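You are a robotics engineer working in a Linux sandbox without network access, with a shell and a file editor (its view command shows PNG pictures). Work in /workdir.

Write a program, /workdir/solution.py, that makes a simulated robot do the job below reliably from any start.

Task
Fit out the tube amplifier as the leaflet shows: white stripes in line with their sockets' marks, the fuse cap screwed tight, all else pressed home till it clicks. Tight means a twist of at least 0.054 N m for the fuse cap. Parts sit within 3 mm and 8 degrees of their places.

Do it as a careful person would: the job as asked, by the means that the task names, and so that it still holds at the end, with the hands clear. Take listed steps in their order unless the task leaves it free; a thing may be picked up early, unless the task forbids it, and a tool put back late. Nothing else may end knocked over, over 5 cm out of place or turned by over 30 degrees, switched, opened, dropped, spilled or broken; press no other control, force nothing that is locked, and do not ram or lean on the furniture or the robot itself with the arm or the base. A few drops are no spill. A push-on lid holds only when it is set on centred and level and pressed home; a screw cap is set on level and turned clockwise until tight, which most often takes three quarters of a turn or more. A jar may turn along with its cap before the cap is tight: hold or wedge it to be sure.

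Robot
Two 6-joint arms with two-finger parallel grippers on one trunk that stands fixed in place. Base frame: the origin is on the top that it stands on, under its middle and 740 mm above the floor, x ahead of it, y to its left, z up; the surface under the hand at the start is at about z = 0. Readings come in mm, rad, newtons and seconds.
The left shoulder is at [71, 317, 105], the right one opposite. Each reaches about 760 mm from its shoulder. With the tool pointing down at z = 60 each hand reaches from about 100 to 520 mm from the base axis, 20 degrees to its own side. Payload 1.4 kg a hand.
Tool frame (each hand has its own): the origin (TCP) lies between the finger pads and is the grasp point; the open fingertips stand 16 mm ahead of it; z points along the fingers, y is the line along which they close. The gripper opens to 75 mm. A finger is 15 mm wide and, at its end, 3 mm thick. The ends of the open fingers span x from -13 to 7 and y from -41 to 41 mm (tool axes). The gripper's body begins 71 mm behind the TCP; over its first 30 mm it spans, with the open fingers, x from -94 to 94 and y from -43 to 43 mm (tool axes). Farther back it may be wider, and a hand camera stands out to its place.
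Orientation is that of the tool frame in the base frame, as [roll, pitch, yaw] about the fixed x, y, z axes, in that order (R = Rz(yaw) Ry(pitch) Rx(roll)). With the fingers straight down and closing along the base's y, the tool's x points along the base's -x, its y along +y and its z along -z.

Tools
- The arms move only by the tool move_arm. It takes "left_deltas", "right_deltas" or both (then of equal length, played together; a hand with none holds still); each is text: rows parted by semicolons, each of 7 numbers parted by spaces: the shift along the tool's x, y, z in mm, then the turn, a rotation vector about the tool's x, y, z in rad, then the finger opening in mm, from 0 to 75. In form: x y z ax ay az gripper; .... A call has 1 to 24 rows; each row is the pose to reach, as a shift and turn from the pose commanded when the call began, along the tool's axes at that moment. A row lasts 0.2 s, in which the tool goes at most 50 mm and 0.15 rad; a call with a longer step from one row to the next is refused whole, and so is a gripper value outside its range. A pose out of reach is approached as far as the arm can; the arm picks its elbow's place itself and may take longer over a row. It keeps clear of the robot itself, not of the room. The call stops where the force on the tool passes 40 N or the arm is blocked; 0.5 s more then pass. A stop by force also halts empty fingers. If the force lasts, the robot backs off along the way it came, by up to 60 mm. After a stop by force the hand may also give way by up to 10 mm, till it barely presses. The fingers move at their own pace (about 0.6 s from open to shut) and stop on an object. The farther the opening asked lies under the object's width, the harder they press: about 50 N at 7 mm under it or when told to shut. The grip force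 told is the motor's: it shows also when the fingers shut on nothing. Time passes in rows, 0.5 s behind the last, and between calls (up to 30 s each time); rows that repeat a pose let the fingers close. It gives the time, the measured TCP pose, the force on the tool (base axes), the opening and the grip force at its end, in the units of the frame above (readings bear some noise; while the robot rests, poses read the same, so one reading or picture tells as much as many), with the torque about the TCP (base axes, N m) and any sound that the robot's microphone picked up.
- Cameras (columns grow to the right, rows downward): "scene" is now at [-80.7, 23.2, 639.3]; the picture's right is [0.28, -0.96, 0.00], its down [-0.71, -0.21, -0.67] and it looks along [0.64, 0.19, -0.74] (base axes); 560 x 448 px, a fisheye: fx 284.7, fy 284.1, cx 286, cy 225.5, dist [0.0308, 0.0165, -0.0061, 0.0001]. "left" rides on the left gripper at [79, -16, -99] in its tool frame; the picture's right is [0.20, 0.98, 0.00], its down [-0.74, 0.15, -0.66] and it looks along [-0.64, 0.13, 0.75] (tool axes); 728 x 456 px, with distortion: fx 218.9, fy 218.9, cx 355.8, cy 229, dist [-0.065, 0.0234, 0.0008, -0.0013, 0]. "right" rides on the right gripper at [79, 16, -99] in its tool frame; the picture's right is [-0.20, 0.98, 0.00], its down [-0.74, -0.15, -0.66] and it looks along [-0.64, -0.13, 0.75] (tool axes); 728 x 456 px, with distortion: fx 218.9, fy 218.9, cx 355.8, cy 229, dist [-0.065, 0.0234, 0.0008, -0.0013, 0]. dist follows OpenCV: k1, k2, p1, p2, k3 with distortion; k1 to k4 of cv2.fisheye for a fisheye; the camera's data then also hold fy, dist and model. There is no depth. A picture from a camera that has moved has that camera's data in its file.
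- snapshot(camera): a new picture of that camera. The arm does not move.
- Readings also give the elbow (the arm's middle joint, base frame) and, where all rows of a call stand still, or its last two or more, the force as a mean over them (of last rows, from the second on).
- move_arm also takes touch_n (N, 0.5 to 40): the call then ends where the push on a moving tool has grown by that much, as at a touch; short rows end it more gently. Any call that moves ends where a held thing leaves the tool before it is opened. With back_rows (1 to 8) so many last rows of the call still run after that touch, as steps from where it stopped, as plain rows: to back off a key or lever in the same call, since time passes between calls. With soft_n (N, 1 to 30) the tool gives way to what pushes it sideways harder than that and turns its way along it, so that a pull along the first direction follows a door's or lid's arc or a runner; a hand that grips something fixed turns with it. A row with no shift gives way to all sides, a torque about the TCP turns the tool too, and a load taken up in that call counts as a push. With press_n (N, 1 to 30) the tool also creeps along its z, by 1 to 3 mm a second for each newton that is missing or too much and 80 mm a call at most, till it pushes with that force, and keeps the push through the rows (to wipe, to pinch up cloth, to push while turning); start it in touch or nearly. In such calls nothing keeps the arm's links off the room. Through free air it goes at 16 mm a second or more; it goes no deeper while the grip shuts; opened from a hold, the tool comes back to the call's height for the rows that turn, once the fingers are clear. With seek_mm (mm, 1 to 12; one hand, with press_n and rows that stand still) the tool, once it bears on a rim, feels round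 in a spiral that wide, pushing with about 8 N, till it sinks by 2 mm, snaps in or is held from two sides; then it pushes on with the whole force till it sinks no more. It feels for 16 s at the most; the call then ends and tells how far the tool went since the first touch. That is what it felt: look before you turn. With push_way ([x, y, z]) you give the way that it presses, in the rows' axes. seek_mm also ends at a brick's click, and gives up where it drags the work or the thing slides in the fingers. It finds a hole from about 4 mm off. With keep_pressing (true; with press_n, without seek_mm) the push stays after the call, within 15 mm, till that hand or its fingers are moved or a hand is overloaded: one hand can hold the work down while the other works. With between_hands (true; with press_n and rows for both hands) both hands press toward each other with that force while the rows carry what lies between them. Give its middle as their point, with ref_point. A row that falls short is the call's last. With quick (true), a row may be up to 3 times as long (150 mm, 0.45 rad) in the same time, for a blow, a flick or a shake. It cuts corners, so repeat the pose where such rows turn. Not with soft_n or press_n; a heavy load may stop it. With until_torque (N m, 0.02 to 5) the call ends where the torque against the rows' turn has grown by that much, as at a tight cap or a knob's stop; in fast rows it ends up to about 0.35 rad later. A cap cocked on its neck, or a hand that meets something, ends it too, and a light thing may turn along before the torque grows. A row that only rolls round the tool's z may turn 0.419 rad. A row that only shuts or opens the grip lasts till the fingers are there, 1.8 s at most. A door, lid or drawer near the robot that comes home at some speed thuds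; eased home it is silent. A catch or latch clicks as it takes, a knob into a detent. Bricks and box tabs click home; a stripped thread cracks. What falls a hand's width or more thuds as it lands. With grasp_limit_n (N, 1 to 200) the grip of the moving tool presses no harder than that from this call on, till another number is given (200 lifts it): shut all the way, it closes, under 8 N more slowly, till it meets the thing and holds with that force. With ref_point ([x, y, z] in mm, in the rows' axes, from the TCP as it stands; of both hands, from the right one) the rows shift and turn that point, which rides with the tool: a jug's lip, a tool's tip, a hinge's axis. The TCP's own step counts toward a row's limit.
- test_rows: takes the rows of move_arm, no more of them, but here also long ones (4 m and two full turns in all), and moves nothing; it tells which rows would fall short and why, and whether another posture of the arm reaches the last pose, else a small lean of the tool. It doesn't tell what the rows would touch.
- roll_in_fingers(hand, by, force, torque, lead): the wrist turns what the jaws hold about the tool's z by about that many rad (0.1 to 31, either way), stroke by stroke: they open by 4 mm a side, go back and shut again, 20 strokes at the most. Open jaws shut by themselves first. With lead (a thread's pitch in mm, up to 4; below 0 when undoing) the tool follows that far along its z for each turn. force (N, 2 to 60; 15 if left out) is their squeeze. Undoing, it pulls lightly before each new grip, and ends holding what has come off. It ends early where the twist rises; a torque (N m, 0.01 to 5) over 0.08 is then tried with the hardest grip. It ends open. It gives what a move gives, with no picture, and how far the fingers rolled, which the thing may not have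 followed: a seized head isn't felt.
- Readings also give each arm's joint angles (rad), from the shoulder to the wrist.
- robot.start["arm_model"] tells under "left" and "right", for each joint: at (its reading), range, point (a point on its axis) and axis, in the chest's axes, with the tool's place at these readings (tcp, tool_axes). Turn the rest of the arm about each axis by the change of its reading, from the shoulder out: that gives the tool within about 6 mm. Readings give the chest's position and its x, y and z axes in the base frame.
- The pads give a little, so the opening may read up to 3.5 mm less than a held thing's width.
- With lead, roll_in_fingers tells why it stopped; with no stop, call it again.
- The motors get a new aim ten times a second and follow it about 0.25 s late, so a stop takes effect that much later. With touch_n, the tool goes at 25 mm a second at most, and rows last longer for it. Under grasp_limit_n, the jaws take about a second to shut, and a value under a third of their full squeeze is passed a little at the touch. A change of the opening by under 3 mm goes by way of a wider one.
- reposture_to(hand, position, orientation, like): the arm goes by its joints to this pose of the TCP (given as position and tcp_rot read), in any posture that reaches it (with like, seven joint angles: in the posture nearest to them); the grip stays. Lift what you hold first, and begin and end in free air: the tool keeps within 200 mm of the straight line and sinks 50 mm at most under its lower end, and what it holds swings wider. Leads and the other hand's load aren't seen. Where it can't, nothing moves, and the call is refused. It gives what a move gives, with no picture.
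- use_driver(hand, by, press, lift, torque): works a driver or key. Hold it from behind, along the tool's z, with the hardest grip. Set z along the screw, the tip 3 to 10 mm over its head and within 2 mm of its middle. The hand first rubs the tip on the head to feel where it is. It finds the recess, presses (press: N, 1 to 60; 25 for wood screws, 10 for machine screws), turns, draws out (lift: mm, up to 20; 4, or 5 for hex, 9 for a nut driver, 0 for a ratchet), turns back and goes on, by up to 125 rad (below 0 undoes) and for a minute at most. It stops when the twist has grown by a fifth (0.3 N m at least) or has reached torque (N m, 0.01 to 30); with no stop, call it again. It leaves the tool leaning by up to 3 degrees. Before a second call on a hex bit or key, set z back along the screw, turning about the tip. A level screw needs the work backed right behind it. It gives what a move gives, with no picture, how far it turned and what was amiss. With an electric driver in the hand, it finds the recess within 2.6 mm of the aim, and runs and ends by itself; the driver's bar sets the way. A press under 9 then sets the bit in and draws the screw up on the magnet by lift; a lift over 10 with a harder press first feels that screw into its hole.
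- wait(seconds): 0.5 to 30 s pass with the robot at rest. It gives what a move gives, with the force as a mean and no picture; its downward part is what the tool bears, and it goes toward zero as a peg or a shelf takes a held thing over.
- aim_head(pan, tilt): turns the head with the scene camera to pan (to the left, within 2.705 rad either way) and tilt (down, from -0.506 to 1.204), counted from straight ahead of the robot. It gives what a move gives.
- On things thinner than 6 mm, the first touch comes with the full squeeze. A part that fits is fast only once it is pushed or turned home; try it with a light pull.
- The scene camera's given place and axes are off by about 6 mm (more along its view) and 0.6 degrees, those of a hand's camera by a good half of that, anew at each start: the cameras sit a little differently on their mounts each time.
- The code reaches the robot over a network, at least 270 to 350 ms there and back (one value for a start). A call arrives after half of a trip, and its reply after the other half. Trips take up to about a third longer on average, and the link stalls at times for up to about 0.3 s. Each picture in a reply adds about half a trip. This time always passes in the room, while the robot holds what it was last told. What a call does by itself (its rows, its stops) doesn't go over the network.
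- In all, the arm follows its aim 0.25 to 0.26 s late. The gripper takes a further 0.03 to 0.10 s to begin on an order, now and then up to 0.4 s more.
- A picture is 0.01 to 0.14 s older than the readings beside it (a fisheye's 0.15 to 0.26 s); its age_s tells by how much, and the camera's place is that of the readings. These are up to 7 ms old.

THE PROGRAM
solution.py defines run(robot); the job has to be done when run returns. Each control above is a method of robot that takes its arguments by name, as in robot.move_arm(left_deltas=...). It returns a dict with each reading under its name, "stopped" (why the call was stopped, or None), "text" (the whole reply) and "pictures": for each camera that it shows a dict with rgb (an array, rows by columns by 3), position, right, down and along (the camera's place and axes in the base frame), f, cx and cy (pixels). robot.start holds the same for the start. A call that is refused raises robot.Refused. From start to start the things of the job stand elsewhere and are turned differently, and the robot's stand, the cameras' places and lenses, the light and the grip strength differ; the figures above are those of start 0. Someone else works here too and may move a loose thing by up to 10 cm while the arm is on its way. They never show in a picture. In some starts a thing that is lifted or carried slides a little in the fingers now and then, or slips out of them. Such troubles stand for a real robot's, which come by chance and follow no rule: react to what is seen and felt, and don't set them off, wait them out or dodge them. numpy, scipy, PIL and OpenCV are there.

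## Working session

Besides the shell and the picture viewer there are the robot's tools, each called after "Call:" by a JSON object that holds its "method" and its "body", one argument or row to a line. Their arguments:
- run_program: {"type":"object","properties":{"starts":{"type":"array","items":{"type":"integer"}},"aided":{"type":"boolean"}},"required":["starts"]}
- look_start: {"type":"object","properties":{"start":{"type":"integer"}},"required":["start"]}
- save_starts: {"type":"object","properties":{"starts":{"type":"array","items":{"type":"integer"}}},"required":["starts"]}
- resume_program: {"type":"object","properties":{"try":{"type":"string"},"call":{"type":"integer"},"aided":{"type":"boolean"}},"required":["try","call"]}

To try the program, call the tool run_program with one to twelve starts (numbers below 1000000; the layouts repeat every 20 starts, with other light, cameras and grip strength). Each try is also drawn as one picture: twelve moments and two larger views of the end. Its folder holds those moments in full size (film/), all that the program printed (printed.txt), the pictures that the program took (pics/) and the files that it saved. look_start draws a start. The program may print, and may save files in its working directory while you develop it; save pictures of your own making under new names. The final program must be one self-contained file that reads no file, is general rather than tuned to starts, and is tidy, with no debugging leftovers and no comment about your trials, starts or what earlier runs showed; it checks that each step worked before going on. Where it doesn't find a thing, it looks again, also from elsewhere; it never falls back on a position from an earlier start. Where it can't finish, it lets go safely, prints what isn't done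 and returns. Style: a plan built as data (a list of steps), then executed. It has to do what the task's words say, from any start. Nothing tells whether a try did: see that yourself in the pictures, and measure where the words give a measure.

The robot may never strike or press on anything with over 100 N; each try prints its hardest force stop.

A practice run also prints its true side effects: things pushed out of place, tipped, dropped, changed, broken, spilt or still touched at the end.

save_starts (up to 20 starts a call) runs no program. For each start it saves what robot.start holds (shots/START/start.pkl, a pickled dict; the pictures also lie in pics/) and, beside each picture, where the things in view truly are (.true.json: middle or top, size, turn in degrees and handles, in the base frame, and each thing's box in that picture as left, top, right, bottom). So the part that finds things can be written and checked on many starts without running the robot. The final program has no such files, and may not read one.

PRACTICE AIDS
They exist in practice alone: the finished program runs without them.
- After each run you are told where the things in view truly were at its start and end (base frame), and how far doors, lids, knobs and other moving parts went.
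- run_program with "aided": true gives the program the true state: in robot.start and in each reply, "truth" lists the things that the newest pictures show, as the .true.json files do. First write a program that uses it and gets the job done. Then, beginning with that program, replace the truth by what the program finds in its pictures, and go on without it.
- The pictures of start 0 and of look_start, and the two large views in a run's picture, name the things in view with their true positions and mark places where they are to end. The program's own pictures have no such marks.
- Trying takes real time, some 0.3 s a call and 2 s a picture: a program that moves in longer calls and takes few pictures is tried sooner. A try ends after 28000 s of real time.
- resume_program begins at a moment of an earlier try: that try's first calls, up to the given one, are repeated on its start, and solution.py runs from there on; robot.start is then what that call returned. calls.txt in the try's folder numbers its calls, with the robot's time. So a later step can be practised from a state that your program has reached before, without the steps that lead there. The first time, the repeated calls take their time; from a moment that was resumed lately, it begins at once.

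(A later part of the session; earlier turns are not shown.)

```bash
cd /workdir; cat src/c_kit.py src/d_arm.py
```

```text
# ---------------------------------------------------------------- the kit (x to the back, y to the left)

def cap_of(radius, base, rise, pieces=4):
    """The profile of a rounded top."""
    return [(radius * np.cos(a), base + rise * np.sin(a)) for a in np.linspace(0, np.pi / 2, pieces + 1)[1:]]


DECK = 46.
BOARD = 8.
FUSE_HOLDER, PILOT = (-60, 110.2), (-60.2, 45)
SHAFTS = [(-60, -20), (-60, -80)]
SMALL_SOCKETS = [(-9, 115.2), (-9, 63.1), (-9, 11)]
OCTAL_SOCKETS = [(54, 30), (54, -30), (-3, -45), (-11, -108)]

CHASSIS = [
    Block((-83.7, 83.7), (-138.8, 138.8), (0, DECK), 't'),
    Block((41.3, 67.3), (73.7, 133.3), (DECK, 107.6), 'tub'), Block((31, 77), (79, 128), (DECK, 103), ''),
    Block((41.2, 67.1), (-133, -79.4), (DECK, 94.8), 'tub'), Block((31, 77), (-128, -85), (DECK, 90), ''),
    Round([(7.8, DECK), (7.8, 65.9)], [(7.8, DECK), (7.8, 65.9), (4.65, 65.9)], at=FUSE_HOLDER),
    Round([(8.75, DECK), (8.75, 55.6)], [(8.75, DECK), (8.75, 55.6), (5.6, 55.6)], at=PILOT),
    *[Round([(2.85, 49), (2.85, 61.3)], [(2.85, 61.3)], at=at) for at in SHAFTS],
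    *[Round([(12.5, DECK), (12.5, 59.6)], [(12.5, DECK)], [(11.8, 59.6)], at=at) for at in SMALL_SOCKETS],
    *[Round([(16.3, DECK), (16.3, 57.1)], [(16.3, DECK), (16.3, 57.1), (5.8, 57.1)], at=at) for at in OCTAL_SOCKETS]]
LEFT_TRAY = [
    Block((-49.6, 249.5), (-119.5, 119.5), (0, BOARD), 't'), Block((-48.1, -33.9), (-42.7, 42.7), (7.9, 8.1), 't'),
    Block((54.8, 85.2), (-85.2, 85.2), (BOARD, 16), 't'), Block((-13.1, 13.1), (-43.1, -16.9), (BOARD, 15.8), 't'),
    Block((-11.6, 11.6), (78.4, 101.6), (BOARD, 19.8), 't')]
RIGHT_TRAY = [
    Block((-64.6, 234.5), (-119.5, 119.5), (0, BOARD), 't'), Block((-63.1, -48.9), (-42.7, 42.7), (7.9, 8.1), 't'),
    Block((66.5, 103.2), (-103, 103), (BOARD, 21.8), 't')]


class Kind:
    """A kind of part; its frame has the origin at its foot and, if it has one, the white stripe towards -x.

    The fingers take it at grip_at above its foot, where it is width thick, with force newtons.
    heights: those of its socket, as a Seat takes them.
    """

    def __init__(self, solids, width, grip_at, force, heights, keyed=False, most_lean=65):
        self.solids, self.width, self.grip_at, self.force = solids, width, grip_at, force
        self.heights, self.keyed, self.most_lean = heights, keyed, most_lean
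        self.height = max(s.profile[-1, 1] for s in solids)
        self.radius = max(s.profile[:, 0].max() for s in solids)


def cylinder(radius, bottom, top, **more):
    return Round([(radius, bottom), (radius, top)], [(radius, bottom), (radius, top)], **more)


def octal(base_top, body, width, grip_at):
    solids = [Round([(4, 0), (4, 11.9)], sides=False), cylinder(BASE_RADIUS, 11.9, base_top), *body]
    return Kind(solids, width, grip_at, 30, (57.1, 57.1, 47), keyed=True)


BASE_RADIUS, STRIPE_RADIUS = 15.65, 16.35
FUSE = Kind([Round([(3.05, 0), (3.05, 31), (2.7, 31.5)], [(3.1, 0), (3.1, 5.8), (3.1, 26.2), (2.75, 31.45)])],
            6.2, 26, 12, (66, 66, 51))
FUSE_FALL = 5.      # the fingers end above the fuse's holder, so it slides down the last bit by itself
BULB = Kind([cylinder(4.3, 1, 12.4), Round([(5.45, 15), (5.45, 22.5)] + cap_of(5.45, 22.5, 5.5, 3), clear=True)],
            11, 22.5, 15, (55.6, 55.6, 46))
DOME = Kind([Round([(11.8, 0), (11.8, 9)], [(11.9, .5)]),
             Round([(11.3, 9), (11.3, 28)] + cap_of(11.3, 28, 10), [(11.35, 9)])],
            22.5, 20, 22, (74, 55.6, 46))
CAP = Kind([Round([(11.25, 0), (11.3, 22.4), (9, 24)], [(11.25, .6), (11.15, 22.4)])],
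           22.5, 14, 20, (78, 66, 63), most_lean=0)
CAP_TIGHT_AT, PITCH = 60., 1.3
KNOB = Kind([Round([(13.4, 0), (13.4, 18), (9.7, 20.3)], [(13.4, .55), (13.45, 18), (7.9, 20.25)])],
            26.5, 13, 25, (61.3, 61.3, 49))
SMALL_TUBE = Kind([Round([(6, 0), (6, 8)], sides=False),
                   Round([(5, 19), (5, 37)], [(8.5, 18.4), (8.5, 37.6)], sides=False),
                   Round([(10.3, 8), (10.3, 43)] + cap_of(10.3, 43, 9) + [(1, 55)], [(10.35, 8.55)], clear=True)],
                  20.6, 30, 22, (59.6, 55, 47))
SHIELD = Kind([Round([(14.7, 0), (14.6, 60.2)], [(14.7, .3), (14.6, 60), (4.7, 60.6)])],
              29.2, 42, 25, (102, 59.6, 46))
RECTIFIER = octal(33, [Round([(9, 45), (9, 68)], [(12.2, 44.1), (12.2, 71.7)], sides=False),
                       Round([(14.4, 34), (14.4, 77)] + cap_of(14.4, 77, 10), clear=True)], 28.6, 60)
CAPACITOR = octal(33.4, [cylinder(17.45, 33.2, 85.9)], 34.8, 62)
OUTPUT_TUBE = octal(33.5, [Round([(9.5, 49), (9.5, 80)], [(11.7, 48), (11.7, 83.4)], sides=False),
                           Round([(15, 35), (15.8, 40), (19.3, 61), (19.3, 72), (13.4, 87), (13.3, 100), (5, 108)],
                                 clear=True)], 38.6, 66)

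# Each part's name, kind and socket; then its tray, and its place and turn (degrees) there.
KIT = [
    ('bulb', BULB, PILOT, 'left', (0, -30, BOARD), 0),
    ('fuse', FUSE, FUSE_HOLDER, 'left', (0, 90, BOARD), 0),
    ('dome', DOME, PILOT, 'left', (0, -90, BOARD), 0),
    ('fuse cap', CAP, FUSE_HOLDER, 'left', (0, 30, BOARD), 0),
    ('knob 1', KNOB, SHAFTS[0], 'right', (0, 40, BOARD), 0),
    ('knob 2', KNOB, SHAFTS[1], 'right', (0, -40, BOARD), 0),
    ('small tube 1', SMALL_TUBE, SMALL_SOCKETS[2], 'left', (70, -70, 10), 0),
    ('small tube 2', SMALL_TUBE, SMALL_SOCKETS[1], 'left', (70, 0, 10), 0),
    ('small tube 3', SMALL_TUBE, SMALL_SOCKETS[0], 'left', (70, 70, 10), 0),
    ('shield 1', SHIELD, SMALL_SOCKETS[2], 'left', (140, -70, BOARD), 0),
    ('shield 2', SHIELD, SMALL_SOCKETS[1], 'left', (140, 0, BOARD), 0),
    ('shield 3', SHIELD, SMALL_SOCKETS[0], 'left', (140, 70, BOARD), 0),
    ('rectifier', RECTIFIER, OCTAL_SOCKETS[0], 'right', (85, 85, 10), 35),
    ('capacitor', CAPACITOR, OCTAL_SOCKETS[1], 'right', (85, 25, 10), -50),
    ('output tube 1', OUTPUT_TUBE, OCTAL_SOCKETS[3], 'right', (85, -85, 10), 60),
    ('output tube 2', OUTPUT_TUBE, OCTAL_SOCKETS[2], 'right', (85, -30, 10), -25)]


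class Station:
    """The chassis or a tray, standing level on the table, somewhere within area (x and y ranges)."""

    def __init__(self, name, solids, area):
        self.name, self.solids, self.area, self.pose = name, solids, area, np.eye(4)

    def height_at(self, places):
        """The height of its flats at these places (its own x and y); nought beside it."""
        blocks = [s for s in self.solids if isinstance(s, Block)]
        return np.max([((places > b.lo[:2]) & (places < b.hi[:2])).all(1) * b.hi[2] for b in blocks], 0)


class Seat:
    """A place for an upright part in a station: its foot is free above free, meets a rim at rim and ends at home."""

    def __init__(self, station, place, free, rim, home):
        self.station, self.place = station, np.array(place, float)
        self.free, self.rim, self.home, self.flat = free, rim, home, rim == home

    def in_base(self, turned=0., height=None, off=(0, 0)):
        """The part's pose on this seat's axis, or off beside it."""
        return self.station.pose @ flat_pose(*(self.place + off), self.home if height is None else height, turned)


class Part:
    """A loose part. seat: where it stands (None in the hand), at first its store and at last its socket."""

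    def __init__(self, name, kind, socket, store, yaw=0.):
        self.name, self.kind, self.socket, self.store = name, kind, socket, store
        self.fitted = self.astray = False
        self.hand, self.grip, self.shunned = None, None, []     # the arm and grip chosen last, and those that failed
        self.settle(store, np.radians(yaw))

    def settle(self, seat, turned=0., height=None):
        """Notes that it stands in this seat; its pose is kept in the frame of the seat's station."""
        self.seat, self.pose = seat, inverse(seat.station.pose) @ seat.in_base(turned, height)

    @property
    def station(self):
        return self.seat and self.seat.station

    def in_base(self):
        return self.station.pose @ self.pose


class Bench:
    """What stands on the table. The parts begin in their trays' holders; pictures confirm or correct that."""

    def __init__(self):
        self.chassis = Station('chassis', CHASSIS, ((160, 500), (-60, 340)))
        left = Station('left tray', LEFT_TRAY, ((90, 400), (280, 640)))
        right = Station('right tray', RIGHT_TRAY, ((90, 400), (-440, -60)))
        self.stations, self.fixtures = [self.chassis, left, right], []
        self.parts = {}
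        for name, kind, socket, tray, (x, y, z), yaw in KIT:
            tray = left if tray == 'left' else right
            rim = tray.height_at(np.array([(x, y)]))[0]
            seats = Seat(self.chassis, socket, *kind.heights), Seat(tray, (x, y), rim, rim, z)
            self.parts[name] = Part(name, kind, *seats, yaw)

    def parts_at(self, station, but=()):
        return [(p.pose, p.kind.solids) for p in self.parts.values() if p.station is station and p not in but]

    def ground(self, places):
        """The height of the table, or of the flat of a station, at these places."""
        points = np.c_[places, np.zeros(len(places))]
        return np.max([s.height_at(apply(inverse(s.pose), points)[:, :2]) for s in self.stations], 0)

    def spot(self, place):
        """A seat on whatever lies at this place (x and y in the base frame), as one of the nearest station."""
        point = np.r_[place, self.ground([place])]
        station = min(self.stations, key=lambda s: s.solids[0].distance(apply(inverse(s.pose), point)))
        return Seat(station, apply(inverse(station.pose), point)[:2], *[point[2]] * 3)

    def obstacles(self, but=()):
        found = [(s.pose, s.solids) for s in self.stations] + self.fixtures
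        return found + [(p.in_base(), p.kind.solids) for p in self.parts.values() if p.station and p not in but]


# ---------------------------------------------------------------- the gripper (tool frame)

# One finger's corners and the edges that its own camera sees; y counts from its inner face.
FINGER = np.array([(6.5, 0, 17), (-7, 0, 16), (6.5, 2.5, 17), (-7, 2.5, 16), (6.6, 7.5, -12), (-30, 7.5, -12),
                   (7, 1, -52), (7, 25, -52), (-64, 25, -52), (7, 25, -70), (7, 1, -70), (-80, 2, -70), (-80, 25, -70)])
FINGER_EDGES = [((6.54, 2.82, 14.4), (6.61, 7.23, -10.35)), ((6.62, 8.13, -13.35), (6.79, 21.35, -45.34)),
                ((-8.23, -.08, 12.24), (-39.95, 1.5, -23.57)), ((3.5, .16, 16.09), (-5.44, -.12, 14.34))]
PAD = np.array([-.5, 0, 8.])      # the middle of the grip
PALM = np.array([(x, y, z) for x in (8, -94) for y in (-48, 48) for z in (-66, -100)], float)


def fingers(opening):
    return [(FINGER + (0, opening / 2, 0)) * (1, side, 1) for side in (1, -1)]


def finger_edges(opening):
    rows = []
    for side in (1, -1):
        for ends in FINGER_EDGES:
            a, b = (np.array(ends) + (0, opening / 2, 0)) * (1, side, 1)
            t = np.linspace(0, 1, int(np.linalg.norm(b - a) / 1.2))[:, None]
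            rows.append(np.c_[a + t * (b - a), 0 * t + unit(b - a), 0 * t])
    return np.vstack(rows)


def hand_balls(opening, camera):
    """Balls (centre, radius) that fill the fingers, the palm, the wrist and the camera."""
    finger = []
    for z in np.arange(14, -66, -6.):
        back, thick = np.interp(-z, (-16, 70), (-7, -80)), np.interp(-z, (-17, 12, 52), (2.5, 7.5, 25))
        r = max(thick / 2, 2.)
        count = max(2, int((6.5 - back) / (2 * r + 3)) + 1)
        finger += [(x, opening / 2 + r, z, r) for x in np.linspace(6.5 - r, back + r, count)]
        finger += [(x, opening / 2 + y, z, 2) for x in (4.5, back - 1) for y in (2, 2 * r - 1) if r > 3]
    body = [(x, y, -84, 18) for x in (-9, -32, -55, -78) for y in (-32, -11, 11, 32)]
    body += [(x, y, -71, 4) for x, y in grid((-92, 6, 14), (-45, 45, 15)) if x in (-92, 6) or abs(y) == 45]
    wrist = [(-44, 0, -125, 36), (-44, 0, -165, 40), (-90, 0, -165, 36)]
    stalk = [(*(camera * (1 - t) + t * np.array([-20, 0, -120])), 9) for t in np.linspace(.2, .9, 5)]
    finger = np.array(finger)
    return np.vstack([finger, finger * (1, -1, 1, 1), body, wrist, stalk, (*camera, 21)])


def stripe_angle(picture, view):
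    """By how much the white stripe on an octal base is turned from where view has it; None if it doesn't show."""
    eye = inverse(view)[:3, 3]
    angles = np.arctan2(eye[1], eye[0]) + np.radians(np.arange(-76, 76.1, .5))
    points = np.stack(np.broadcast_arrays(STRIPE_RADIUS * np.cos(angles), STRIPE_RADIUS * np.sin(angles),
                                          np.arange(14, 30.)[:, None]), 2)
    white = np.percentile(picture.colours(picture.project(apply(view, points))).min(2), 30, axis=0)
    smooth = np.convolve(white, np.ones(21) / 21, 'same')
    rise = smooth - np.maximum(np.roll(smooth, 26), np.roll(smooth, -26))
    k = 26 + np.argmax(rise[26:-26])
    if rise[k] < 20:
        return None
    near = slice(k - 22, k + 23)
    weight = np.clip((white[near] - smooth[k]) / rise[k] + .7, 0, .4)
    return wrap(weight @ angles[near] / weight.sum() - np.pi)


def part_balls(kind):
    """Balls that fill a part."""
    r = kind.radius
    return np.array([(0, 0, z, r) for z in np.linspace(.6 * r, kind.height - .6 * r, int(kind.height / r) + 1)])


def clearance(tools, balls, obstacles):
    """For each tool pose, the least gap between the balls and the table or an obstacle."""
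    centres = balls[:, :3] @ tools[:, :3, :3].transpose(0, 2, 1) + tools[:, None, :3, 3]
    gaps = centres[..., 2] - balls[:, 3]
    radii = np.broadcast_to(balls[:, 3], gaps.shape)
    low = gaps < 200
    points, radii, least = centres[low], radii[low], gaps[low]
    for T, solids in obstacles:
        local = apply(inverse(T), points)
        near = np.flatnonzero(np.hypot(local[:, 0], local[:, 1]) < (320 if isinstance(solids[0], Block) else 140))
        for s in solids:
            least[near] = np.minimum(least[near], s.distance(local[near]) - radii[near])
    gaps[low] = least
    return gaps.min(1)


# ---------------------------------------------------------------- the arms

JOINTS = [0, 1, 3, 4, 5, 6]                              # the six of the seven readings that move
FRICTION = np.array([3., 7., 4., 4., 5., 4.5]) / 1000    # rad by which a moving joint trails its aim
EASE = .2                                                # rad by which a hand in free air may lean to reach
STIFFNESS = np.array([80., 80., 80., 10., 10., 10.])     # N m per rad between a joint and its aim


def leaning(place, heading, lean):
    """A tool pose: the fingers point down and, by lean, towards heading; they close level."""
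    return pose(place, turn((0, 0, heading)) @ turn((0, -lean, 0)) @ np.diag([-1., 1., -1.]))


def heading_of(tools):
    return np.arctan2(-tools[..., 0, 1], tools[..., 1, 1])


def between(a, b, count):
    """count poses from a (left out) to b, on a straight line."""
    way = turn_vector(a[:3, :3].T @ b[:3, :3])
    return [pose(a[:3, 3] + t * (b[:3, 3] - a[:3, 3]), a[:3, :3] @ turn(t * way))
            for t in np.arange(1, count + 1) / count]


class Kinematics:
    """An arm's geometry; joint angles and poses come in stacks."""

    def __init__(self, model, chest):
        self.at, self.limits = np.array(model['at'])[JOINTS], np.array(model['range'])[JOINTS]
        self.points, self.axes = np.array(model['point'])[JOINTS] + chest, unit(np.array(model['axis'])[JOINTS])
        u, _, vt = np.linalg.svd(np.array(model['tool_axes']).T)
        self.tool = pose(np.array(model['tcp']) + chest, u @ vt)
        self.base = self.points[0]

    def forward(self, q):
        """Tool poses and Jacobians (base frame)."""
        q = np.atleast_2d(q)
        T = np.tile(np.eye(4), (len(q), 1, 1))
        axes, points = [], []
        for axis, point, angle in zip(self.axes, self.points, (q - self.at).T):
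            axes.append(T[:, :3, :3] @ axis)
            points.append(T[:, :3, :3] @ point + T[:, :3, 3])
            link = np.tile(np.eye(4), (len(q), 1, 1))
            link[:, :3, :3] = Rotation.from_rotvec(angle[:, None] * axis).as_matrix()
            link[:, :3, 3] = point - link[:, :3, :3] @ point
            T = T @ link
        T = T @ self.tool
        axes, points = np.stack(axes, 1), np.stack(points, 1)
        return T, np.concatenate([np.cross(axes, T[:, None, :3, 3] - points), axes], 2).transpose(0, 2, 1)

    def bearing(self, place):
        return np.arctan2(place[..., 1] - self.base[1], place[..., 0] - self.base[0])

    def solve(self, tools, near=None):
        """Joint angles for these poses, and whether they reach them."""
        tools = np.array(tools).reshape(-1, 4, 4)
        q = np.tile([0, .3, 1.5, .9, 1.57, 0] if near is None else near, (len(tools), 1))
        if near is None:
            q[:, 0] = self.bearing(tools[:, :3, 3]) * self.axes[0, 2]
        for _ in range(25):
            T, J = self.forward(q)
            twist = Rotation.from_matrix(tools[:, :3, :3] @ T[:, :3, :3].transpose(0, 2, 1)).as_rotvec()
            miss = np.c_[tools[:, :3, 3] - T[:, :3, 3], 200 * twist]
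            if np.abs(miss).max() < .005:
                break
            J[:, 3:] *= 200
            Jt = J.transpose(0, 2, 1)
            step = np.linalg.solve(Jt @ J + 30 * np.eye(6), Jt @ miss[..., None])[..., 0]
            q = q + step / np.maximum(1, np.abs(step).max(1, keepdims=True) / .5)
        return q, np.abs(miss).max(1) < .5

    def room(self, q):
        """How far the joints stay from their ends, and the elbow from being straight."""
        return (np.minimum(q - self.limits[:, 0], self.limits[:, 1] - q) - (0, 0, .25, 0, 0, 0)).min(1)


class Trouble(Exception):
    """A step did not work."""


class Lost(Trouble):
    """A station is not where it was."""

    def __init__(self, station):
        super().__init__(f'the {station.name} is not where it was')
        self.station = station


class Arm:
    """One arm. Its true pose is that of the joints' readings plus their offsets, with a local correction."""

    def __init__(self, robot, name):
        self.robot, self.name = robot, name
        self.kin = Kinematics(robot.start['arm_model'][name], np.array(robot.start['chest position']))
        self.offsets, self.local, self.sag = np.zeros(6), np.eye(4), np.zeros(6)
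        self.held, self.snaps, self.travelled, self.stopped = None, 0, True, False
        self.taken = self.hold = np.eye(4)      # the held part's pose in the tool: as gripped, and as last seen
        self.note(robot.start)
        self.aim, self.opening = self.joints.copy(), min(self.width, 75.)
        self.mount = inverse(self.read) @ Picture(robot.start['pictures'][name]).told
        self.mount_known = False

    def note(self, reply):
        axes = Rotation.from_euler('xyz', reply[self.name + '_tcp_rot']).as_matrix()
        self.read = pose(reply[self.name + '_position'], axes)
        self.joints = self.kin.solve(self.read, np.array(reply[self.name + '_joint angles'])[JOINTS])[0][0]
        self.width, self.twist = reply[self.name + '_grip_width'], reply[self.name + '_torque'][2]
        self.snaps += any(line.startswith('heard') and ('snap' in line or 'click' in line)
                          for line in reply.get('text', '').splitlines())

    def modelled(self):
        """The tool's pose by the joint offsets alone."""
        return self.kin.forward(self.joints + self.offsets)[0][0]

    @property
    def tool(self):
        return self.modelled() @ self.local

    def joints_for(self, tools):
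        """The joint readings at which the tool truly has these poses, and the room left to the joints' ends."""
        q, reached = self.kin.solve(np.array(tools).reshape(-1, 4, 4) @ inverse(self.local))
        return q - self.offsets, np.where(reached, self.kin.room(q - self.offsets), -1.)

    def outward(self, tools, lean):
        """These poses with the fingers leaning further away from the arm's base."""
        bearing, result = self.kin.bearing(tools[..., :3, 3]), tools.copy()
        axis = np.stack([np.sin(bearing), -np.cos(bearing), 0 * bearing], -1)
        result[..., :3, :3] = Rotation.from_rotvec(lean * axis).as_matrix() @ tools[..., :3, :3]
        return result

    def eased(self, tool, most=EASE):
        """A pose in free air, leaning outward as far as the wrist needs to reach it."""
        tries = [self.outward(tool, lean) for lean in np.arange(0, most + .01, .04)]
        room = self.joints_for(tries)[1]
        return tries[np.argmax(np.minimum(room, .08))]

    def play(self, aims, opening=None, **options):
        """Sends the joints through these aims, a row each, or more rows where one would be too long."""
        self.opening = self.opening if opening is None else min(opening, 75.)
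        aims = np.array([self.aim, *aims])
        poses, rows = self.kin.forward(aims)[0], []
        for a, b, start, end in zip(aims, aims[1:], poses, poses[1:]):
            way = step_of(inverse(start) @ end)
            count = int(max(np.linalg.norm(way[:3]) / 38, np.linalg.norm(way[3:]) / .125)) + 1
            rows += list(np.linspace(a, b, count + 1)[1:])
        for first in range(0, len(rows), 24):
            chunk = rows[first:first + 24]
            start, *poses = self.kin.forward([self.aim, *chunk])[0]
            text = '; '.join('%.3f %.3f %.3f %.5f %.5f %.5f %.2f' % (*step_of(inverse(start) @ T), self.opening)
                             for T in poses)
            try:
                reply = self.robot.move_arm(**{self.name + '_deltas': text}, **options)
            except self.robot.Refused as refusal:
                raise Trouble(f'a move of the {self.name} hand was refused: {refusal}')
            self.note(reply)
            stop = reply['stopped'] or next((key for key in reply if 'out of reach' in key), None)
            self.aim = self.joints.copy() if stop else chunk[-1]
            if stop:
                self.stopped = True
                raise Trouble(stop)
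            if self.held and not self.grips(self.held.kind):
                raise Trouble(f'the {self.held.name} left the fingers')

    def reset_aim(self):
        """After a stop the robot's own aim is not known: sets it to where the hand is, which must be free air."""
        angles, self.aim, self.sag = np.zeros(7), self.joints.copy(), np.zeros(6)
        angles[JOINTS], orientation = self.joints, Rotation.from_matrix(self.read[:3, :3]).as_euler('xyz')
        try:
            self.note(self.robot.reposture_to(hand=self.name, position=self.read[:3, 3].tolist(),
                                              orientation=orientation.tolist(), like=angles.tolist()))
            self.stopped = False
        except self.robot.Refused as refusal:
            print(f"the {self.name} hand's aim could not be set: {refusal}")

    def line(self, goal, pace, start=None):
        """Joint angles along a straight line to a true pose, pace mm apart at most."""
        start = self.tool if start is None else start
        way = step_of(inverse(start) @ goal)
        count = int(max(np.linalg.norm(way[:3]) / pace, np.linalg.norm(way[3:]) / .1)) + 1
        q, room = self.joints_for(between(start, goal, count))
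        if room.min() < 0:
            raise Trouble(f"a place is out of the {self.name} hand's reach")
        return q

    def glide(self, goal, pace=6.):
        """Goes straight to a true pose; joints that move are led by their friction."""
        path = self.line(goal, pace)
        change = path[-1] - self.joints
        lead = np.where(np.abs(change) > .003, np.sign(change) * FRICTION + self.sag, self.aim - self.joints)
        self.play(np.vstack([path, path[-1], path[-1]]) + lead)

    def miss(self, goal):
        """How far the tool is from a pose: sideways and in height."""
        miss = (goal - self.tool)[:3, 3]
        return np.hypot(*miss[:2]), abs(miss[2])

    def approach(self, goal, along=-UP, within=.7, tries=3):
        """Comes to a true pose along a direction.

        Each joint first backs off, then runs one way only: so its friction is known, and it can go straight on.
        """
        q, beyond = self.joints_for([goal, pose(4 * along) @ goal])[0]
        way = np.where(beyond > q, 1., -1.)
        back = way * (2 * FRICTION + .006)
        for _ in range(tries):
            top = self.eased(pose(-max((goal - self.tool)[:3, 3] @ along, 0) * along) @ goal)
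            across, lead = self.line(top, 8.), way * FRICTION + self.sag
            turning = across[-1] - np.outer([1, 1, .6, .3, .1], back)
            self.play(np.vstack([across - back, turning, self.line(goal, 6., top), q, q]) + lead)
            self.sag = np.clip(self.sag + .6 * (self.aim - self.joints - lead), -.016, .016)
            sideways, height = self.miss(goal)
            if sideways < within and height < 1 + within:
                break

    def pushing(self, force, point):
        """By how much the aims must lead the joints for the tool to push with just this force at this point."""
        J, lever = self.kin.forward(self.joints + self.offsets)[1][0], point - self.tool[:3, 3]
        return J.T @ np.r_[force, np.cross(lever, force)] / 1000 / STIFFNESS

    def relax(self):
        """Takes the load off the joints."""
        self.play(np.linspace(self.aim, self.joints + self.sag, 5)[1:])

    def shut(self, force):
        self.play([self.joints + self.sag] * 6, 0., grasp_limit_n=force)

    def open(self, opening):
        self.held = None
        self.play([self.aim] * 3, opening)

    def grips(self, kind):
        """Whether the shut fingers have something as thick as this kind between them."""
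        return kind.width - 4 < self.width < kind.width + 2.5

    def picture(self):
        picture = Picture(self.robot.snapshot(camera=self.name)['pictures'][self.name])
        if not self.mount_known and self.width > 60:
            self.find_mount(picture)
        for points in fingers(self.width) + [PALM]:
            picture.cover(apply(inverse(self.mount), points), 2)
        return picture

    def find_mount(self, picture):
        """Finds where the camera sits on the gripper, from the open fingers' edges."""
        view, root, edges = inverse(self.mount), np.diag(spread(4., .25)), finger_edges(self.width)
        fit = Fit(picture, view, lambda _: edges, root, search(picture, view, lambda _: edges, root, (4., 2.5, 1.5)))
        if fit.support > .6:
            self.mount, self.mount_known = inverse(fit.view), True

    def balls(self, opening):
        """Balls that fill the hand and what it holds."""
        if not self.held:
            return hand_balls(opening, self.mount[:3, 3])
        load = part_balls(self.held.kind)
        return np.vstack([hand_balls(self.width, self.mount[:3, 3]), np.c_[apply(self.hold, load[:, :3]), load[:, 3]]])
```

```bash
cd /workdir; cat src/e_cell.py
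```

```text
# ---------------------------------------------------------------- seeing and moving

SEEN = .45      # the share of a model's edges that a picture must show for the thing to count as found
STILL = .4      # the same for a part that was there a moment ago
FAINT = .25     # and for one that sits in its holder, where the fingers will tell
STANDING = np.diag(spread((1.5, 1.5, .4), (.7, .7, .01)))       # how far a standing part may be off


class Cell:
    """The robot at its bench. Sightings refine the stations' poses and the arms' joint offsets."""

    def __init__(self, robot):
        self.robot, self.bench = robot, Bench()
        self.left, self.right = self.arms = [Arm(robot, 'left'), Arm(robot, 'right')]
        self.bench.fixtures = [(flat_pose(*arm.kin.base[:2]), [cylinder(64, 0, 135)]) for arm in self.arms]
        self.bench.fixtures.append((flat_pose(-20, 0), [cylinder(35, 0, 700)]))
        joints = np.radians([1., 1.5, 1.5, 2., 2., 3.])
        self.doubt = np.diag(np.r_[joints, joints, np.zeros(9)] ** 2)

    # ---- the scene camera

    def locate(self, station, picture):
        """Looks for a station in a picture of the scene camera; tells whether it is there."""
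        shown, camera = [(np.eye(4), station.solids)] + self.bench.parts_at(station), inverse(picture.told)

        def edges_at(view):
            return seen_edges(shown, [], inverse(view)[:3, 3], 4.)

        places = grid((*station.area[0], 12), (*station.area[1], 12), (-.7, .7, .07))
        rows = edges_at(camera @ flat_pose(*places[:, :2].mean(0)))
        scores = sweep(picture, camera @ flat_poses(places), rows, picture.nearness(3.))
        fine, found = picture.nearness(1.2), []
        for place in best_places(places, scores, 6, 25):
            views = camera @ flat_poses(place + grid((-12, 12, 3), (-12, 12, 3), (-.08, .08, .02)))
            view = views[np.argmax(sweep(picture, views, edges_at(views[len(views) // 2]), fine, 300))]
            view = Fit(picture, view, edges_at, np.diag(spread(4., (.4, .4, 1.2))), sigmas=(1.5, 1., .7)).view
            found.append((sweep(picture, view[None], edges_at(view), fine, 1000)[0], picture.told @ view))
        score, T = max(found, key=lambda f: f[0])
        if score > .38:
            station.pose, k = flat_pose(*T[:2, 3], 0, yaw_of(T)), 12 + 3 * self.bench.stations.index(station)
            self.doubt[k:k + 3], self.doubt[:, k:k + 3] = 0, 0
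            self.doubt[k:k + 3, k:k + 3] = np.diag([8., 8., np.radians(1.)]) ** 2
        return score > .38

    def locate_all(self, stations, picture=None):
        """Finds these stations with the scene camera, turning the head and the arms aside for another view."""
        for view in [None] * bool(picture) + [(.2, 1., 0), (.6, .9, .5), (-.2, .9, .5), (.2, .8, 1.)]:
            if view:
                if view[2]:
                    for arm in self.arms:
                        self.park(arm, view[2])
                self.robot.aim_head(pan=view[0], tilt=view[1])
                picture = Picture(self.robot.snapshot(camera='scene')['pictures']['scene'])
            stations = [station for station in stations if not self.locate(station, picture)]
            if not stations:
                return
        raise Trouble('the %s is not to be seen' % stations[0].name)

    # ---- the hands' cameras

    def sighting_slopes(self, arm, station):
        """How the tool's pose in a station (as a step of the tool) depends on the offsets and that station's pose."""
        slopes, tool = np.zeros((6, 21)), arm.modelled()
        J, back = arm.kin.forward(arm.joints + arm.offsets)[1][0], tool[:3, :3].T
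        i, j = 6 * self.arms.index(arm), 12 + 3 * self.bench.stations.index(station)
        slopes[:, i:i + 6] = np.vstack([back @ J[:3], back @ J[3:]])
        slopes[:, j:j + 3] = -carried(inverse(tool) @ station.pose, np.eye(6)[:, [0, 1, 5]])
        return slopes

    def learn(self, arm, station, tool_in_station):
        """A Kalman step for the joint offsets and the stations' poses."""
        slopes = self.sighting_slopes(arm, station)
        miss = step_of(inverse(arm.modelled()) @ station.pose @ tool_in_station)
        gain = self.doubt @ slopes.T @ np.linalg.inv(slopes @ self.doubt @ slopes.T + np.diag(spread(2., .7) ** 2))
        change = gain @ miss
        self.doubt = self.doubt - gain @ slopes @ self.doubt
        for k, each in enumerate(self.arms):
            each.offsets = each.offsets + change[6 * k:6 * k + 6]
        for each, (x, y, yaw) in zip(self.bench.stations, change[12:].reshape(3, 3)):
            each.pose = each.pose @ flat_pose(x, y, 0, yaw)

    def sight(self, arm, station, picture, but=()):
        """Finds the station in a hand's picture and corrects the tool's pose by it; but: parts not to rely on."""
        shown = [(np.eye(4), station.solids)] + self.bench.parts_at(station, but)
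        tool, fresh = inverse(station.pose) @ arm.tool, arm.travelled
        blockers = [(p.pose, p.kind.solids) for p in but if p.station is station]
        if arm.held:
            blockers.append((tool @ arm.hold, arm.held.kind.solids))
        slopes = self.sighting_slopes(arm, station)
        doubt = np.diag(spread(2., .8) ** 2) + (slopes @ self.doubt @ slopes.T if fresh else 0)
        root, view = carried(tool, np.linalg.cholesky(doubt)), inverse(tool @ arm.mount)

        def edges_at(view):
            return seen_edges(shown, blockers, inverse(view)[:3, 3])

        fit = Fit(picture, view, edges_at, root)
        for wider, count, good in ((1.5, 2500, .66 if fresh else .58), (3., 12000, .55)):
            if fit.support < good:
                start = search(picture, view, edges_at, wider * root, count=count)
                fit = max(fit, Fit(picture, view, edges_at, wider * root, start), key=lambda f: f.support)
        if fit.support > SEEN and fit.count > 100:
            tool = inverse(arm.mount @ fit.view)
            if fresh:
                self.learn(arm, station, tool)
            arm.local, arm.travelled = inverse(arm.modelled()) @ station.pose @ tool, False
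            return fit
        return None

    def look(self, arm, station, but=()):
        """Takes a picture and corrects the tool's pose by the station in it."""
        for _ in range(2):
            picture = arm.picture()
            if self.sight(arm, station, picture, but):
                return picture
        raise Lost(station)

    def views_of(self, arm, part):
        """Pictures of a part's place: from here, if that is near, then from higher up and from both sides."""
        place = part.in_base()[:3, 3]
        if arm.miss(part.in_base())[0] < 110:
            yield self.look(arm, part.station, [part])
        for aside, back in ((0, 40), (.3, 0), (-.3, 0), (0, -40)):
            self.hover(arm, place, back, aside)
            yield self.look(arm, part.station, [part])

    def fit_part(self, arm, picture, part, at, root, start=None):
        """Fits a part near a pose in the base frame; returns the fit and the pose that it gives."""
        camera, back = arm.tool @ arm.mount, inverse(at)
        around = [(back @ s.pose, s.solids) for s in self.bench.stations]
        others = [(back @ p.in_base(), p.kind.solids) for p in self.bench.parts.values()
                  if p.station and p is not part and not any(s.clear for s in p.kind.solids)]

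        def edges_at(view):
            return seen_edges([(np.eye(4), part.kind.solids)], others, inverse(view)[:3, 3], 1., around)

        view = inverse(camera) @ at
        fit = Fit(picture, view, edges_at, root, start and start(view, edges_at))
        return fit, camera @ fit.view

    def confirm(self, arm, picture, part):
        """Whether the part is where it is thought to be; corrects the place of one that stands free a little."""
        fit, at = self.fit_part(arm, picture, part, part.in_base(), STANDING)
        if part.seat.flat and fit.support > SEEN:
            middle = np.array([0, 0, part.kind.grip_at])
            shift = apply(at, middle) - apply(part.in_base(), middle)
            part.pose = inverse(part.station.pose) @ pose(shift * (1, 1, 0)) @ part.in_base()
        return fit.support > (SEEN if part.seat.flat else FAINT)

    def misses(self, arm, picture, part):
        """Whether the picture shows a part's place well, but not the part."""
        fit, _ = self.fit_part(arm, picture, part, part.in_base(), STANDING)
        return fit.count > 60 and fit.support < STILL

    def find(self, arm, picture, part, least=.5):
        """Looks for a part that stands somewhere near its last place; tells whether it was found."""
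        camera, last = arm.tool @ arm.mount, part.in_base()
        places = last[:2, 3] + grid((-140, 140, 2.5), (-140, 140, 2.5))
        for other in self.bench.parts.values():
            if other.seat and (other is not part or not part.seat.flat):
                apart = np.linalg.norm(places - other.in_base()[:2, 3], axis=1)
                places = places[apart > other.kind.radius + part.kind.radius - 3]
        towards = camera[:2, 3] - places
        places = np.c_[places, np.arctan2(towards[:, 1], towards[:, 0]), self.bench.ground(places)]
        rows = seen_edges([(np.eye(4), part.kind.solids)], [], np.array([110., 0, 130]), 1.)
        views = inverse(camera) @ flat_poses(places[:, :3], places[:, 3])
        scores = sweep(picture, views, rows, picture.nearness(2.), 100)
        root, found = np.diag(spread((2.5, 2.5, .5), (.7, .7, .01))), False
        for x, y, _, z in best_places(places, scores, 8, 6):
            fit, at = self.fit_part(arm, picture, part, flat_pose(x, y, z, yaw_of(last)), root)
            if fit.count > 40 and fit.support > least:
                least, found = fit.support, True
                part.store = Seat(part.station, apply(inverse(part.station.pose), at[:3, 3])[:2], z, z, z)
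                part.settle(part.store, yaw_of(part.pose))
        return found

    def see_hold(self, arm, picture):
        """Corrects the held part's pose in the fingers by the picture, also if it has slid."""
        pad = inverse(arm.taken) @ pose(PAD)
        pad[:3, :3] = turn((0, 0, np.arctan2(-pad[0, 1], pad[1, 1])))
        root, fits = carried(pad, np.diag(spread((.45, .25, .6), (.3, .7, .01)))), []
        for slide in (0, 2.5, 5, 7.5, 10, 12.5, -2.5):
            fit, found = self.fit_part(arm, picture, arm.held, arm.tool @ arm.taken @ pose(-slide * UP), root)
            merit = (fit.support * fit.count + 4.5) / (fit.count + 15) - (.07 if slide else 0)
            fits.append((merit, slide, fit, found))
        _, slide, fit, found = max(fits, key=lambda f: f[0])
        if fit.support > .5 and fit.count > 40:
            arm.hold = inverse(arm.tool) @ found
            arm.taken = arm.hold if slide else arm.taken
        angle = stripe_angle(picture, inverse(arm.mount) @ arm.hold) if arm.held.kind.keyed else None
        if angle:
            arm.hold, arm.taken = (T @ flat_pose(0, 0, 0, angle) for T in (arm.hold, arm.taken))

    # ---- ways through free air

    def obstacles(self, arm, but=()):
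        other = self.arms[arm is self.left].tool
        hand = flat_pose(*apply(other, (-20, 0, -90))[:2], other[2, 3]), [cylinder(80, -20, 300)]
        return self.bench.obstacles(but) + [hand]

    def route(self, arm, goal, opening, wanted=18.):
        """Joint angles along a way to goal that keeps the hand and its load clear of all that is known."""
        start, end = arm.joints, arm.joints_for(goal)[0][0]
        balls, obstacles = arm.balls(opening), self.obstacles(arm)

        def shortfall(stops):
            stops = np.array(stops)
            lengths = np.linalg.norm(np.diff(arm.kin.forward(stops)[0][:, :3, 3], axis=0), axis=1)
            along = np.r_[0, np.cumsum(lengths + 150 * np.abs(np.diff(stops, axis=0)).max(1) + 1e-6)]
            t = np.union1d(np.linspace(0, along[-1], max(8, int(along[-1] / 22))), along)
            q = np.stack([np.interp(t, along, column) for column in stops.T], 1)
            gaps = clearance(arm.kin.forward(q + arm.offsets)[0], balls, obstacles)
            need = np.minimum(wanted, np.minimum(gaps[0] - 1 + .1 * t, gaps[-1] - 1 + .1 * (t[-1] - t)))
            return np.maximum(need - gaps, 0).max()

        def raised(tool, rise, back):
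            bearing = arm.kin.bearing(tool[:3, 3])
            shift = pose((-back * np.cos(bearing), -back * np.sin(bearing), rise))
            q, room = arm.joints_for(arm.eased(shift @ tool, .8))
            return q[0] if room[0] > .05 else None

        best, here = (shortfall([start, end]), [start, end]), arm.tool
        top = max(here[2, 3], goal[2, 3])
        for rise, back in [(0, 0), (30, 0), (60, 0), (30, 50), (90, 0), (60, 70), (120, 0), (100, 110), (150, 50)]:
            if best[0] <= 0:
                break
            vias = [raised(T, top + rise - T[2, 3], back) for T in (here, goal)]
            if all(q is not None for q in vias):
                best = min(best, (shortfall([start, *vias, end]), [start, *vias, end]), key=lambda b: b[0])
        if best[0] > wanted - 6:
            raise Trouble(f'there is no clear way for the {arm.name} hand')
        return best[1]

    def travel(self, arm, goal, opening=None):
        """Takes the hand through free air to a true pose."""
        if arm.stopped:
            arm.reset_aim()
        arm.local, arm.sag, arm.travelled = np.eye(4), arm.sag / 2, True
        if arm.joints_for(goal)[1][0] < .01:
            raise Trouble(f"a place is out of the {arm.name} hand's reach")
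        narrow = min(opening or 75., arm.opening)
        stops = self.route(arm, goal, narrow)
        aims, last = [], arm.kin.forward(arm.aim)[0][0]
        for a, b in zip(stops, stops[1:]):
            angles = np.linspace(a, b, 80)
            for q, T in zip(angles, arm.kin.forward(angles)[0]):
                way = step_of(inverse(last) @ T)
                if np.linalg.norm(way[:3]) > 28 or np.linalg.norm(way[3:]) > .105:
                    aims.append(q)
                    last = T
            aims.append(b)
            last = T
        arm.play(aims + aims[-1:] * 2, narrow)
        if opening and opening > narrow:
            arm.open(opening)

    def stand(self, arm, bearing, reach, height):
        """A pose for the open hand at a bearing from the arm's base: this high, or as high as clears all below."""
        x, y = arm.kin.base[:2] + reach * np.array([np.cos(bearing), np.sin(bearing)])
        for z in height + np.arange(0, 100, 15):
            tool = arm.eased(leaning((x, y, z), bearing, .1), .9)
            if clearance(tool[None], arm.balls(75.), self.bench.obstacles())[0] > 20:
                break
        return tool

    def hover(self, arm, place, back, aside=0., height=150):
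        """Takes the open hand to where it looks down at a place: back from it (mm) and aside (rad)."""
        reach = np.clip(np.linalg.norm((place - arm.kin.base)[:2]) - back, 180, 470)
        self.travel(arm, self.stand(arm, arm.kin.bearing(place) + aside, reach, height), 75.)

    def park(self, arm, further=0.):
        """Takes a hand up and aside, unless it is there."""
        goal = self.stand(arm, (.8 + further) * (1 if arm is self.left else -1), 220, 190)
        if np.linalg.norm((goal - arm.tool)[:3, 3]) > 30:
            self.travel(arm, goal, None if arm.held else 75.)

    def survey(self):
        """Finds the stations, then lets each hand see the chassis and its tray from above."""
        chassis, *trays = self.bench.stations
        self.locate_all(self.bench.stations, Picture(self.robot.start['pictures']['scene']))
        for arm in self.arms:
            arm.glide(arm.eased(pose(max(165 - arm.tool[2, 3], 1) * UP) @ arm.tool, .6), 15.)
        for arm, tray in zip(self.arms, trays):
            for station, aim in ((tray, (40, 0, 0)), (chassis, (-50, 40 if arm is self.left else -130, 0))):
                for back, height in ((30, 165), (70, 180)):
                    self.hover(arm, apply(station.pose, aim), back, height=height)
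                    if self.sight(arm, station, arm.picture()) and arm.mount_known:
                        break
        self.park(self.right)
```

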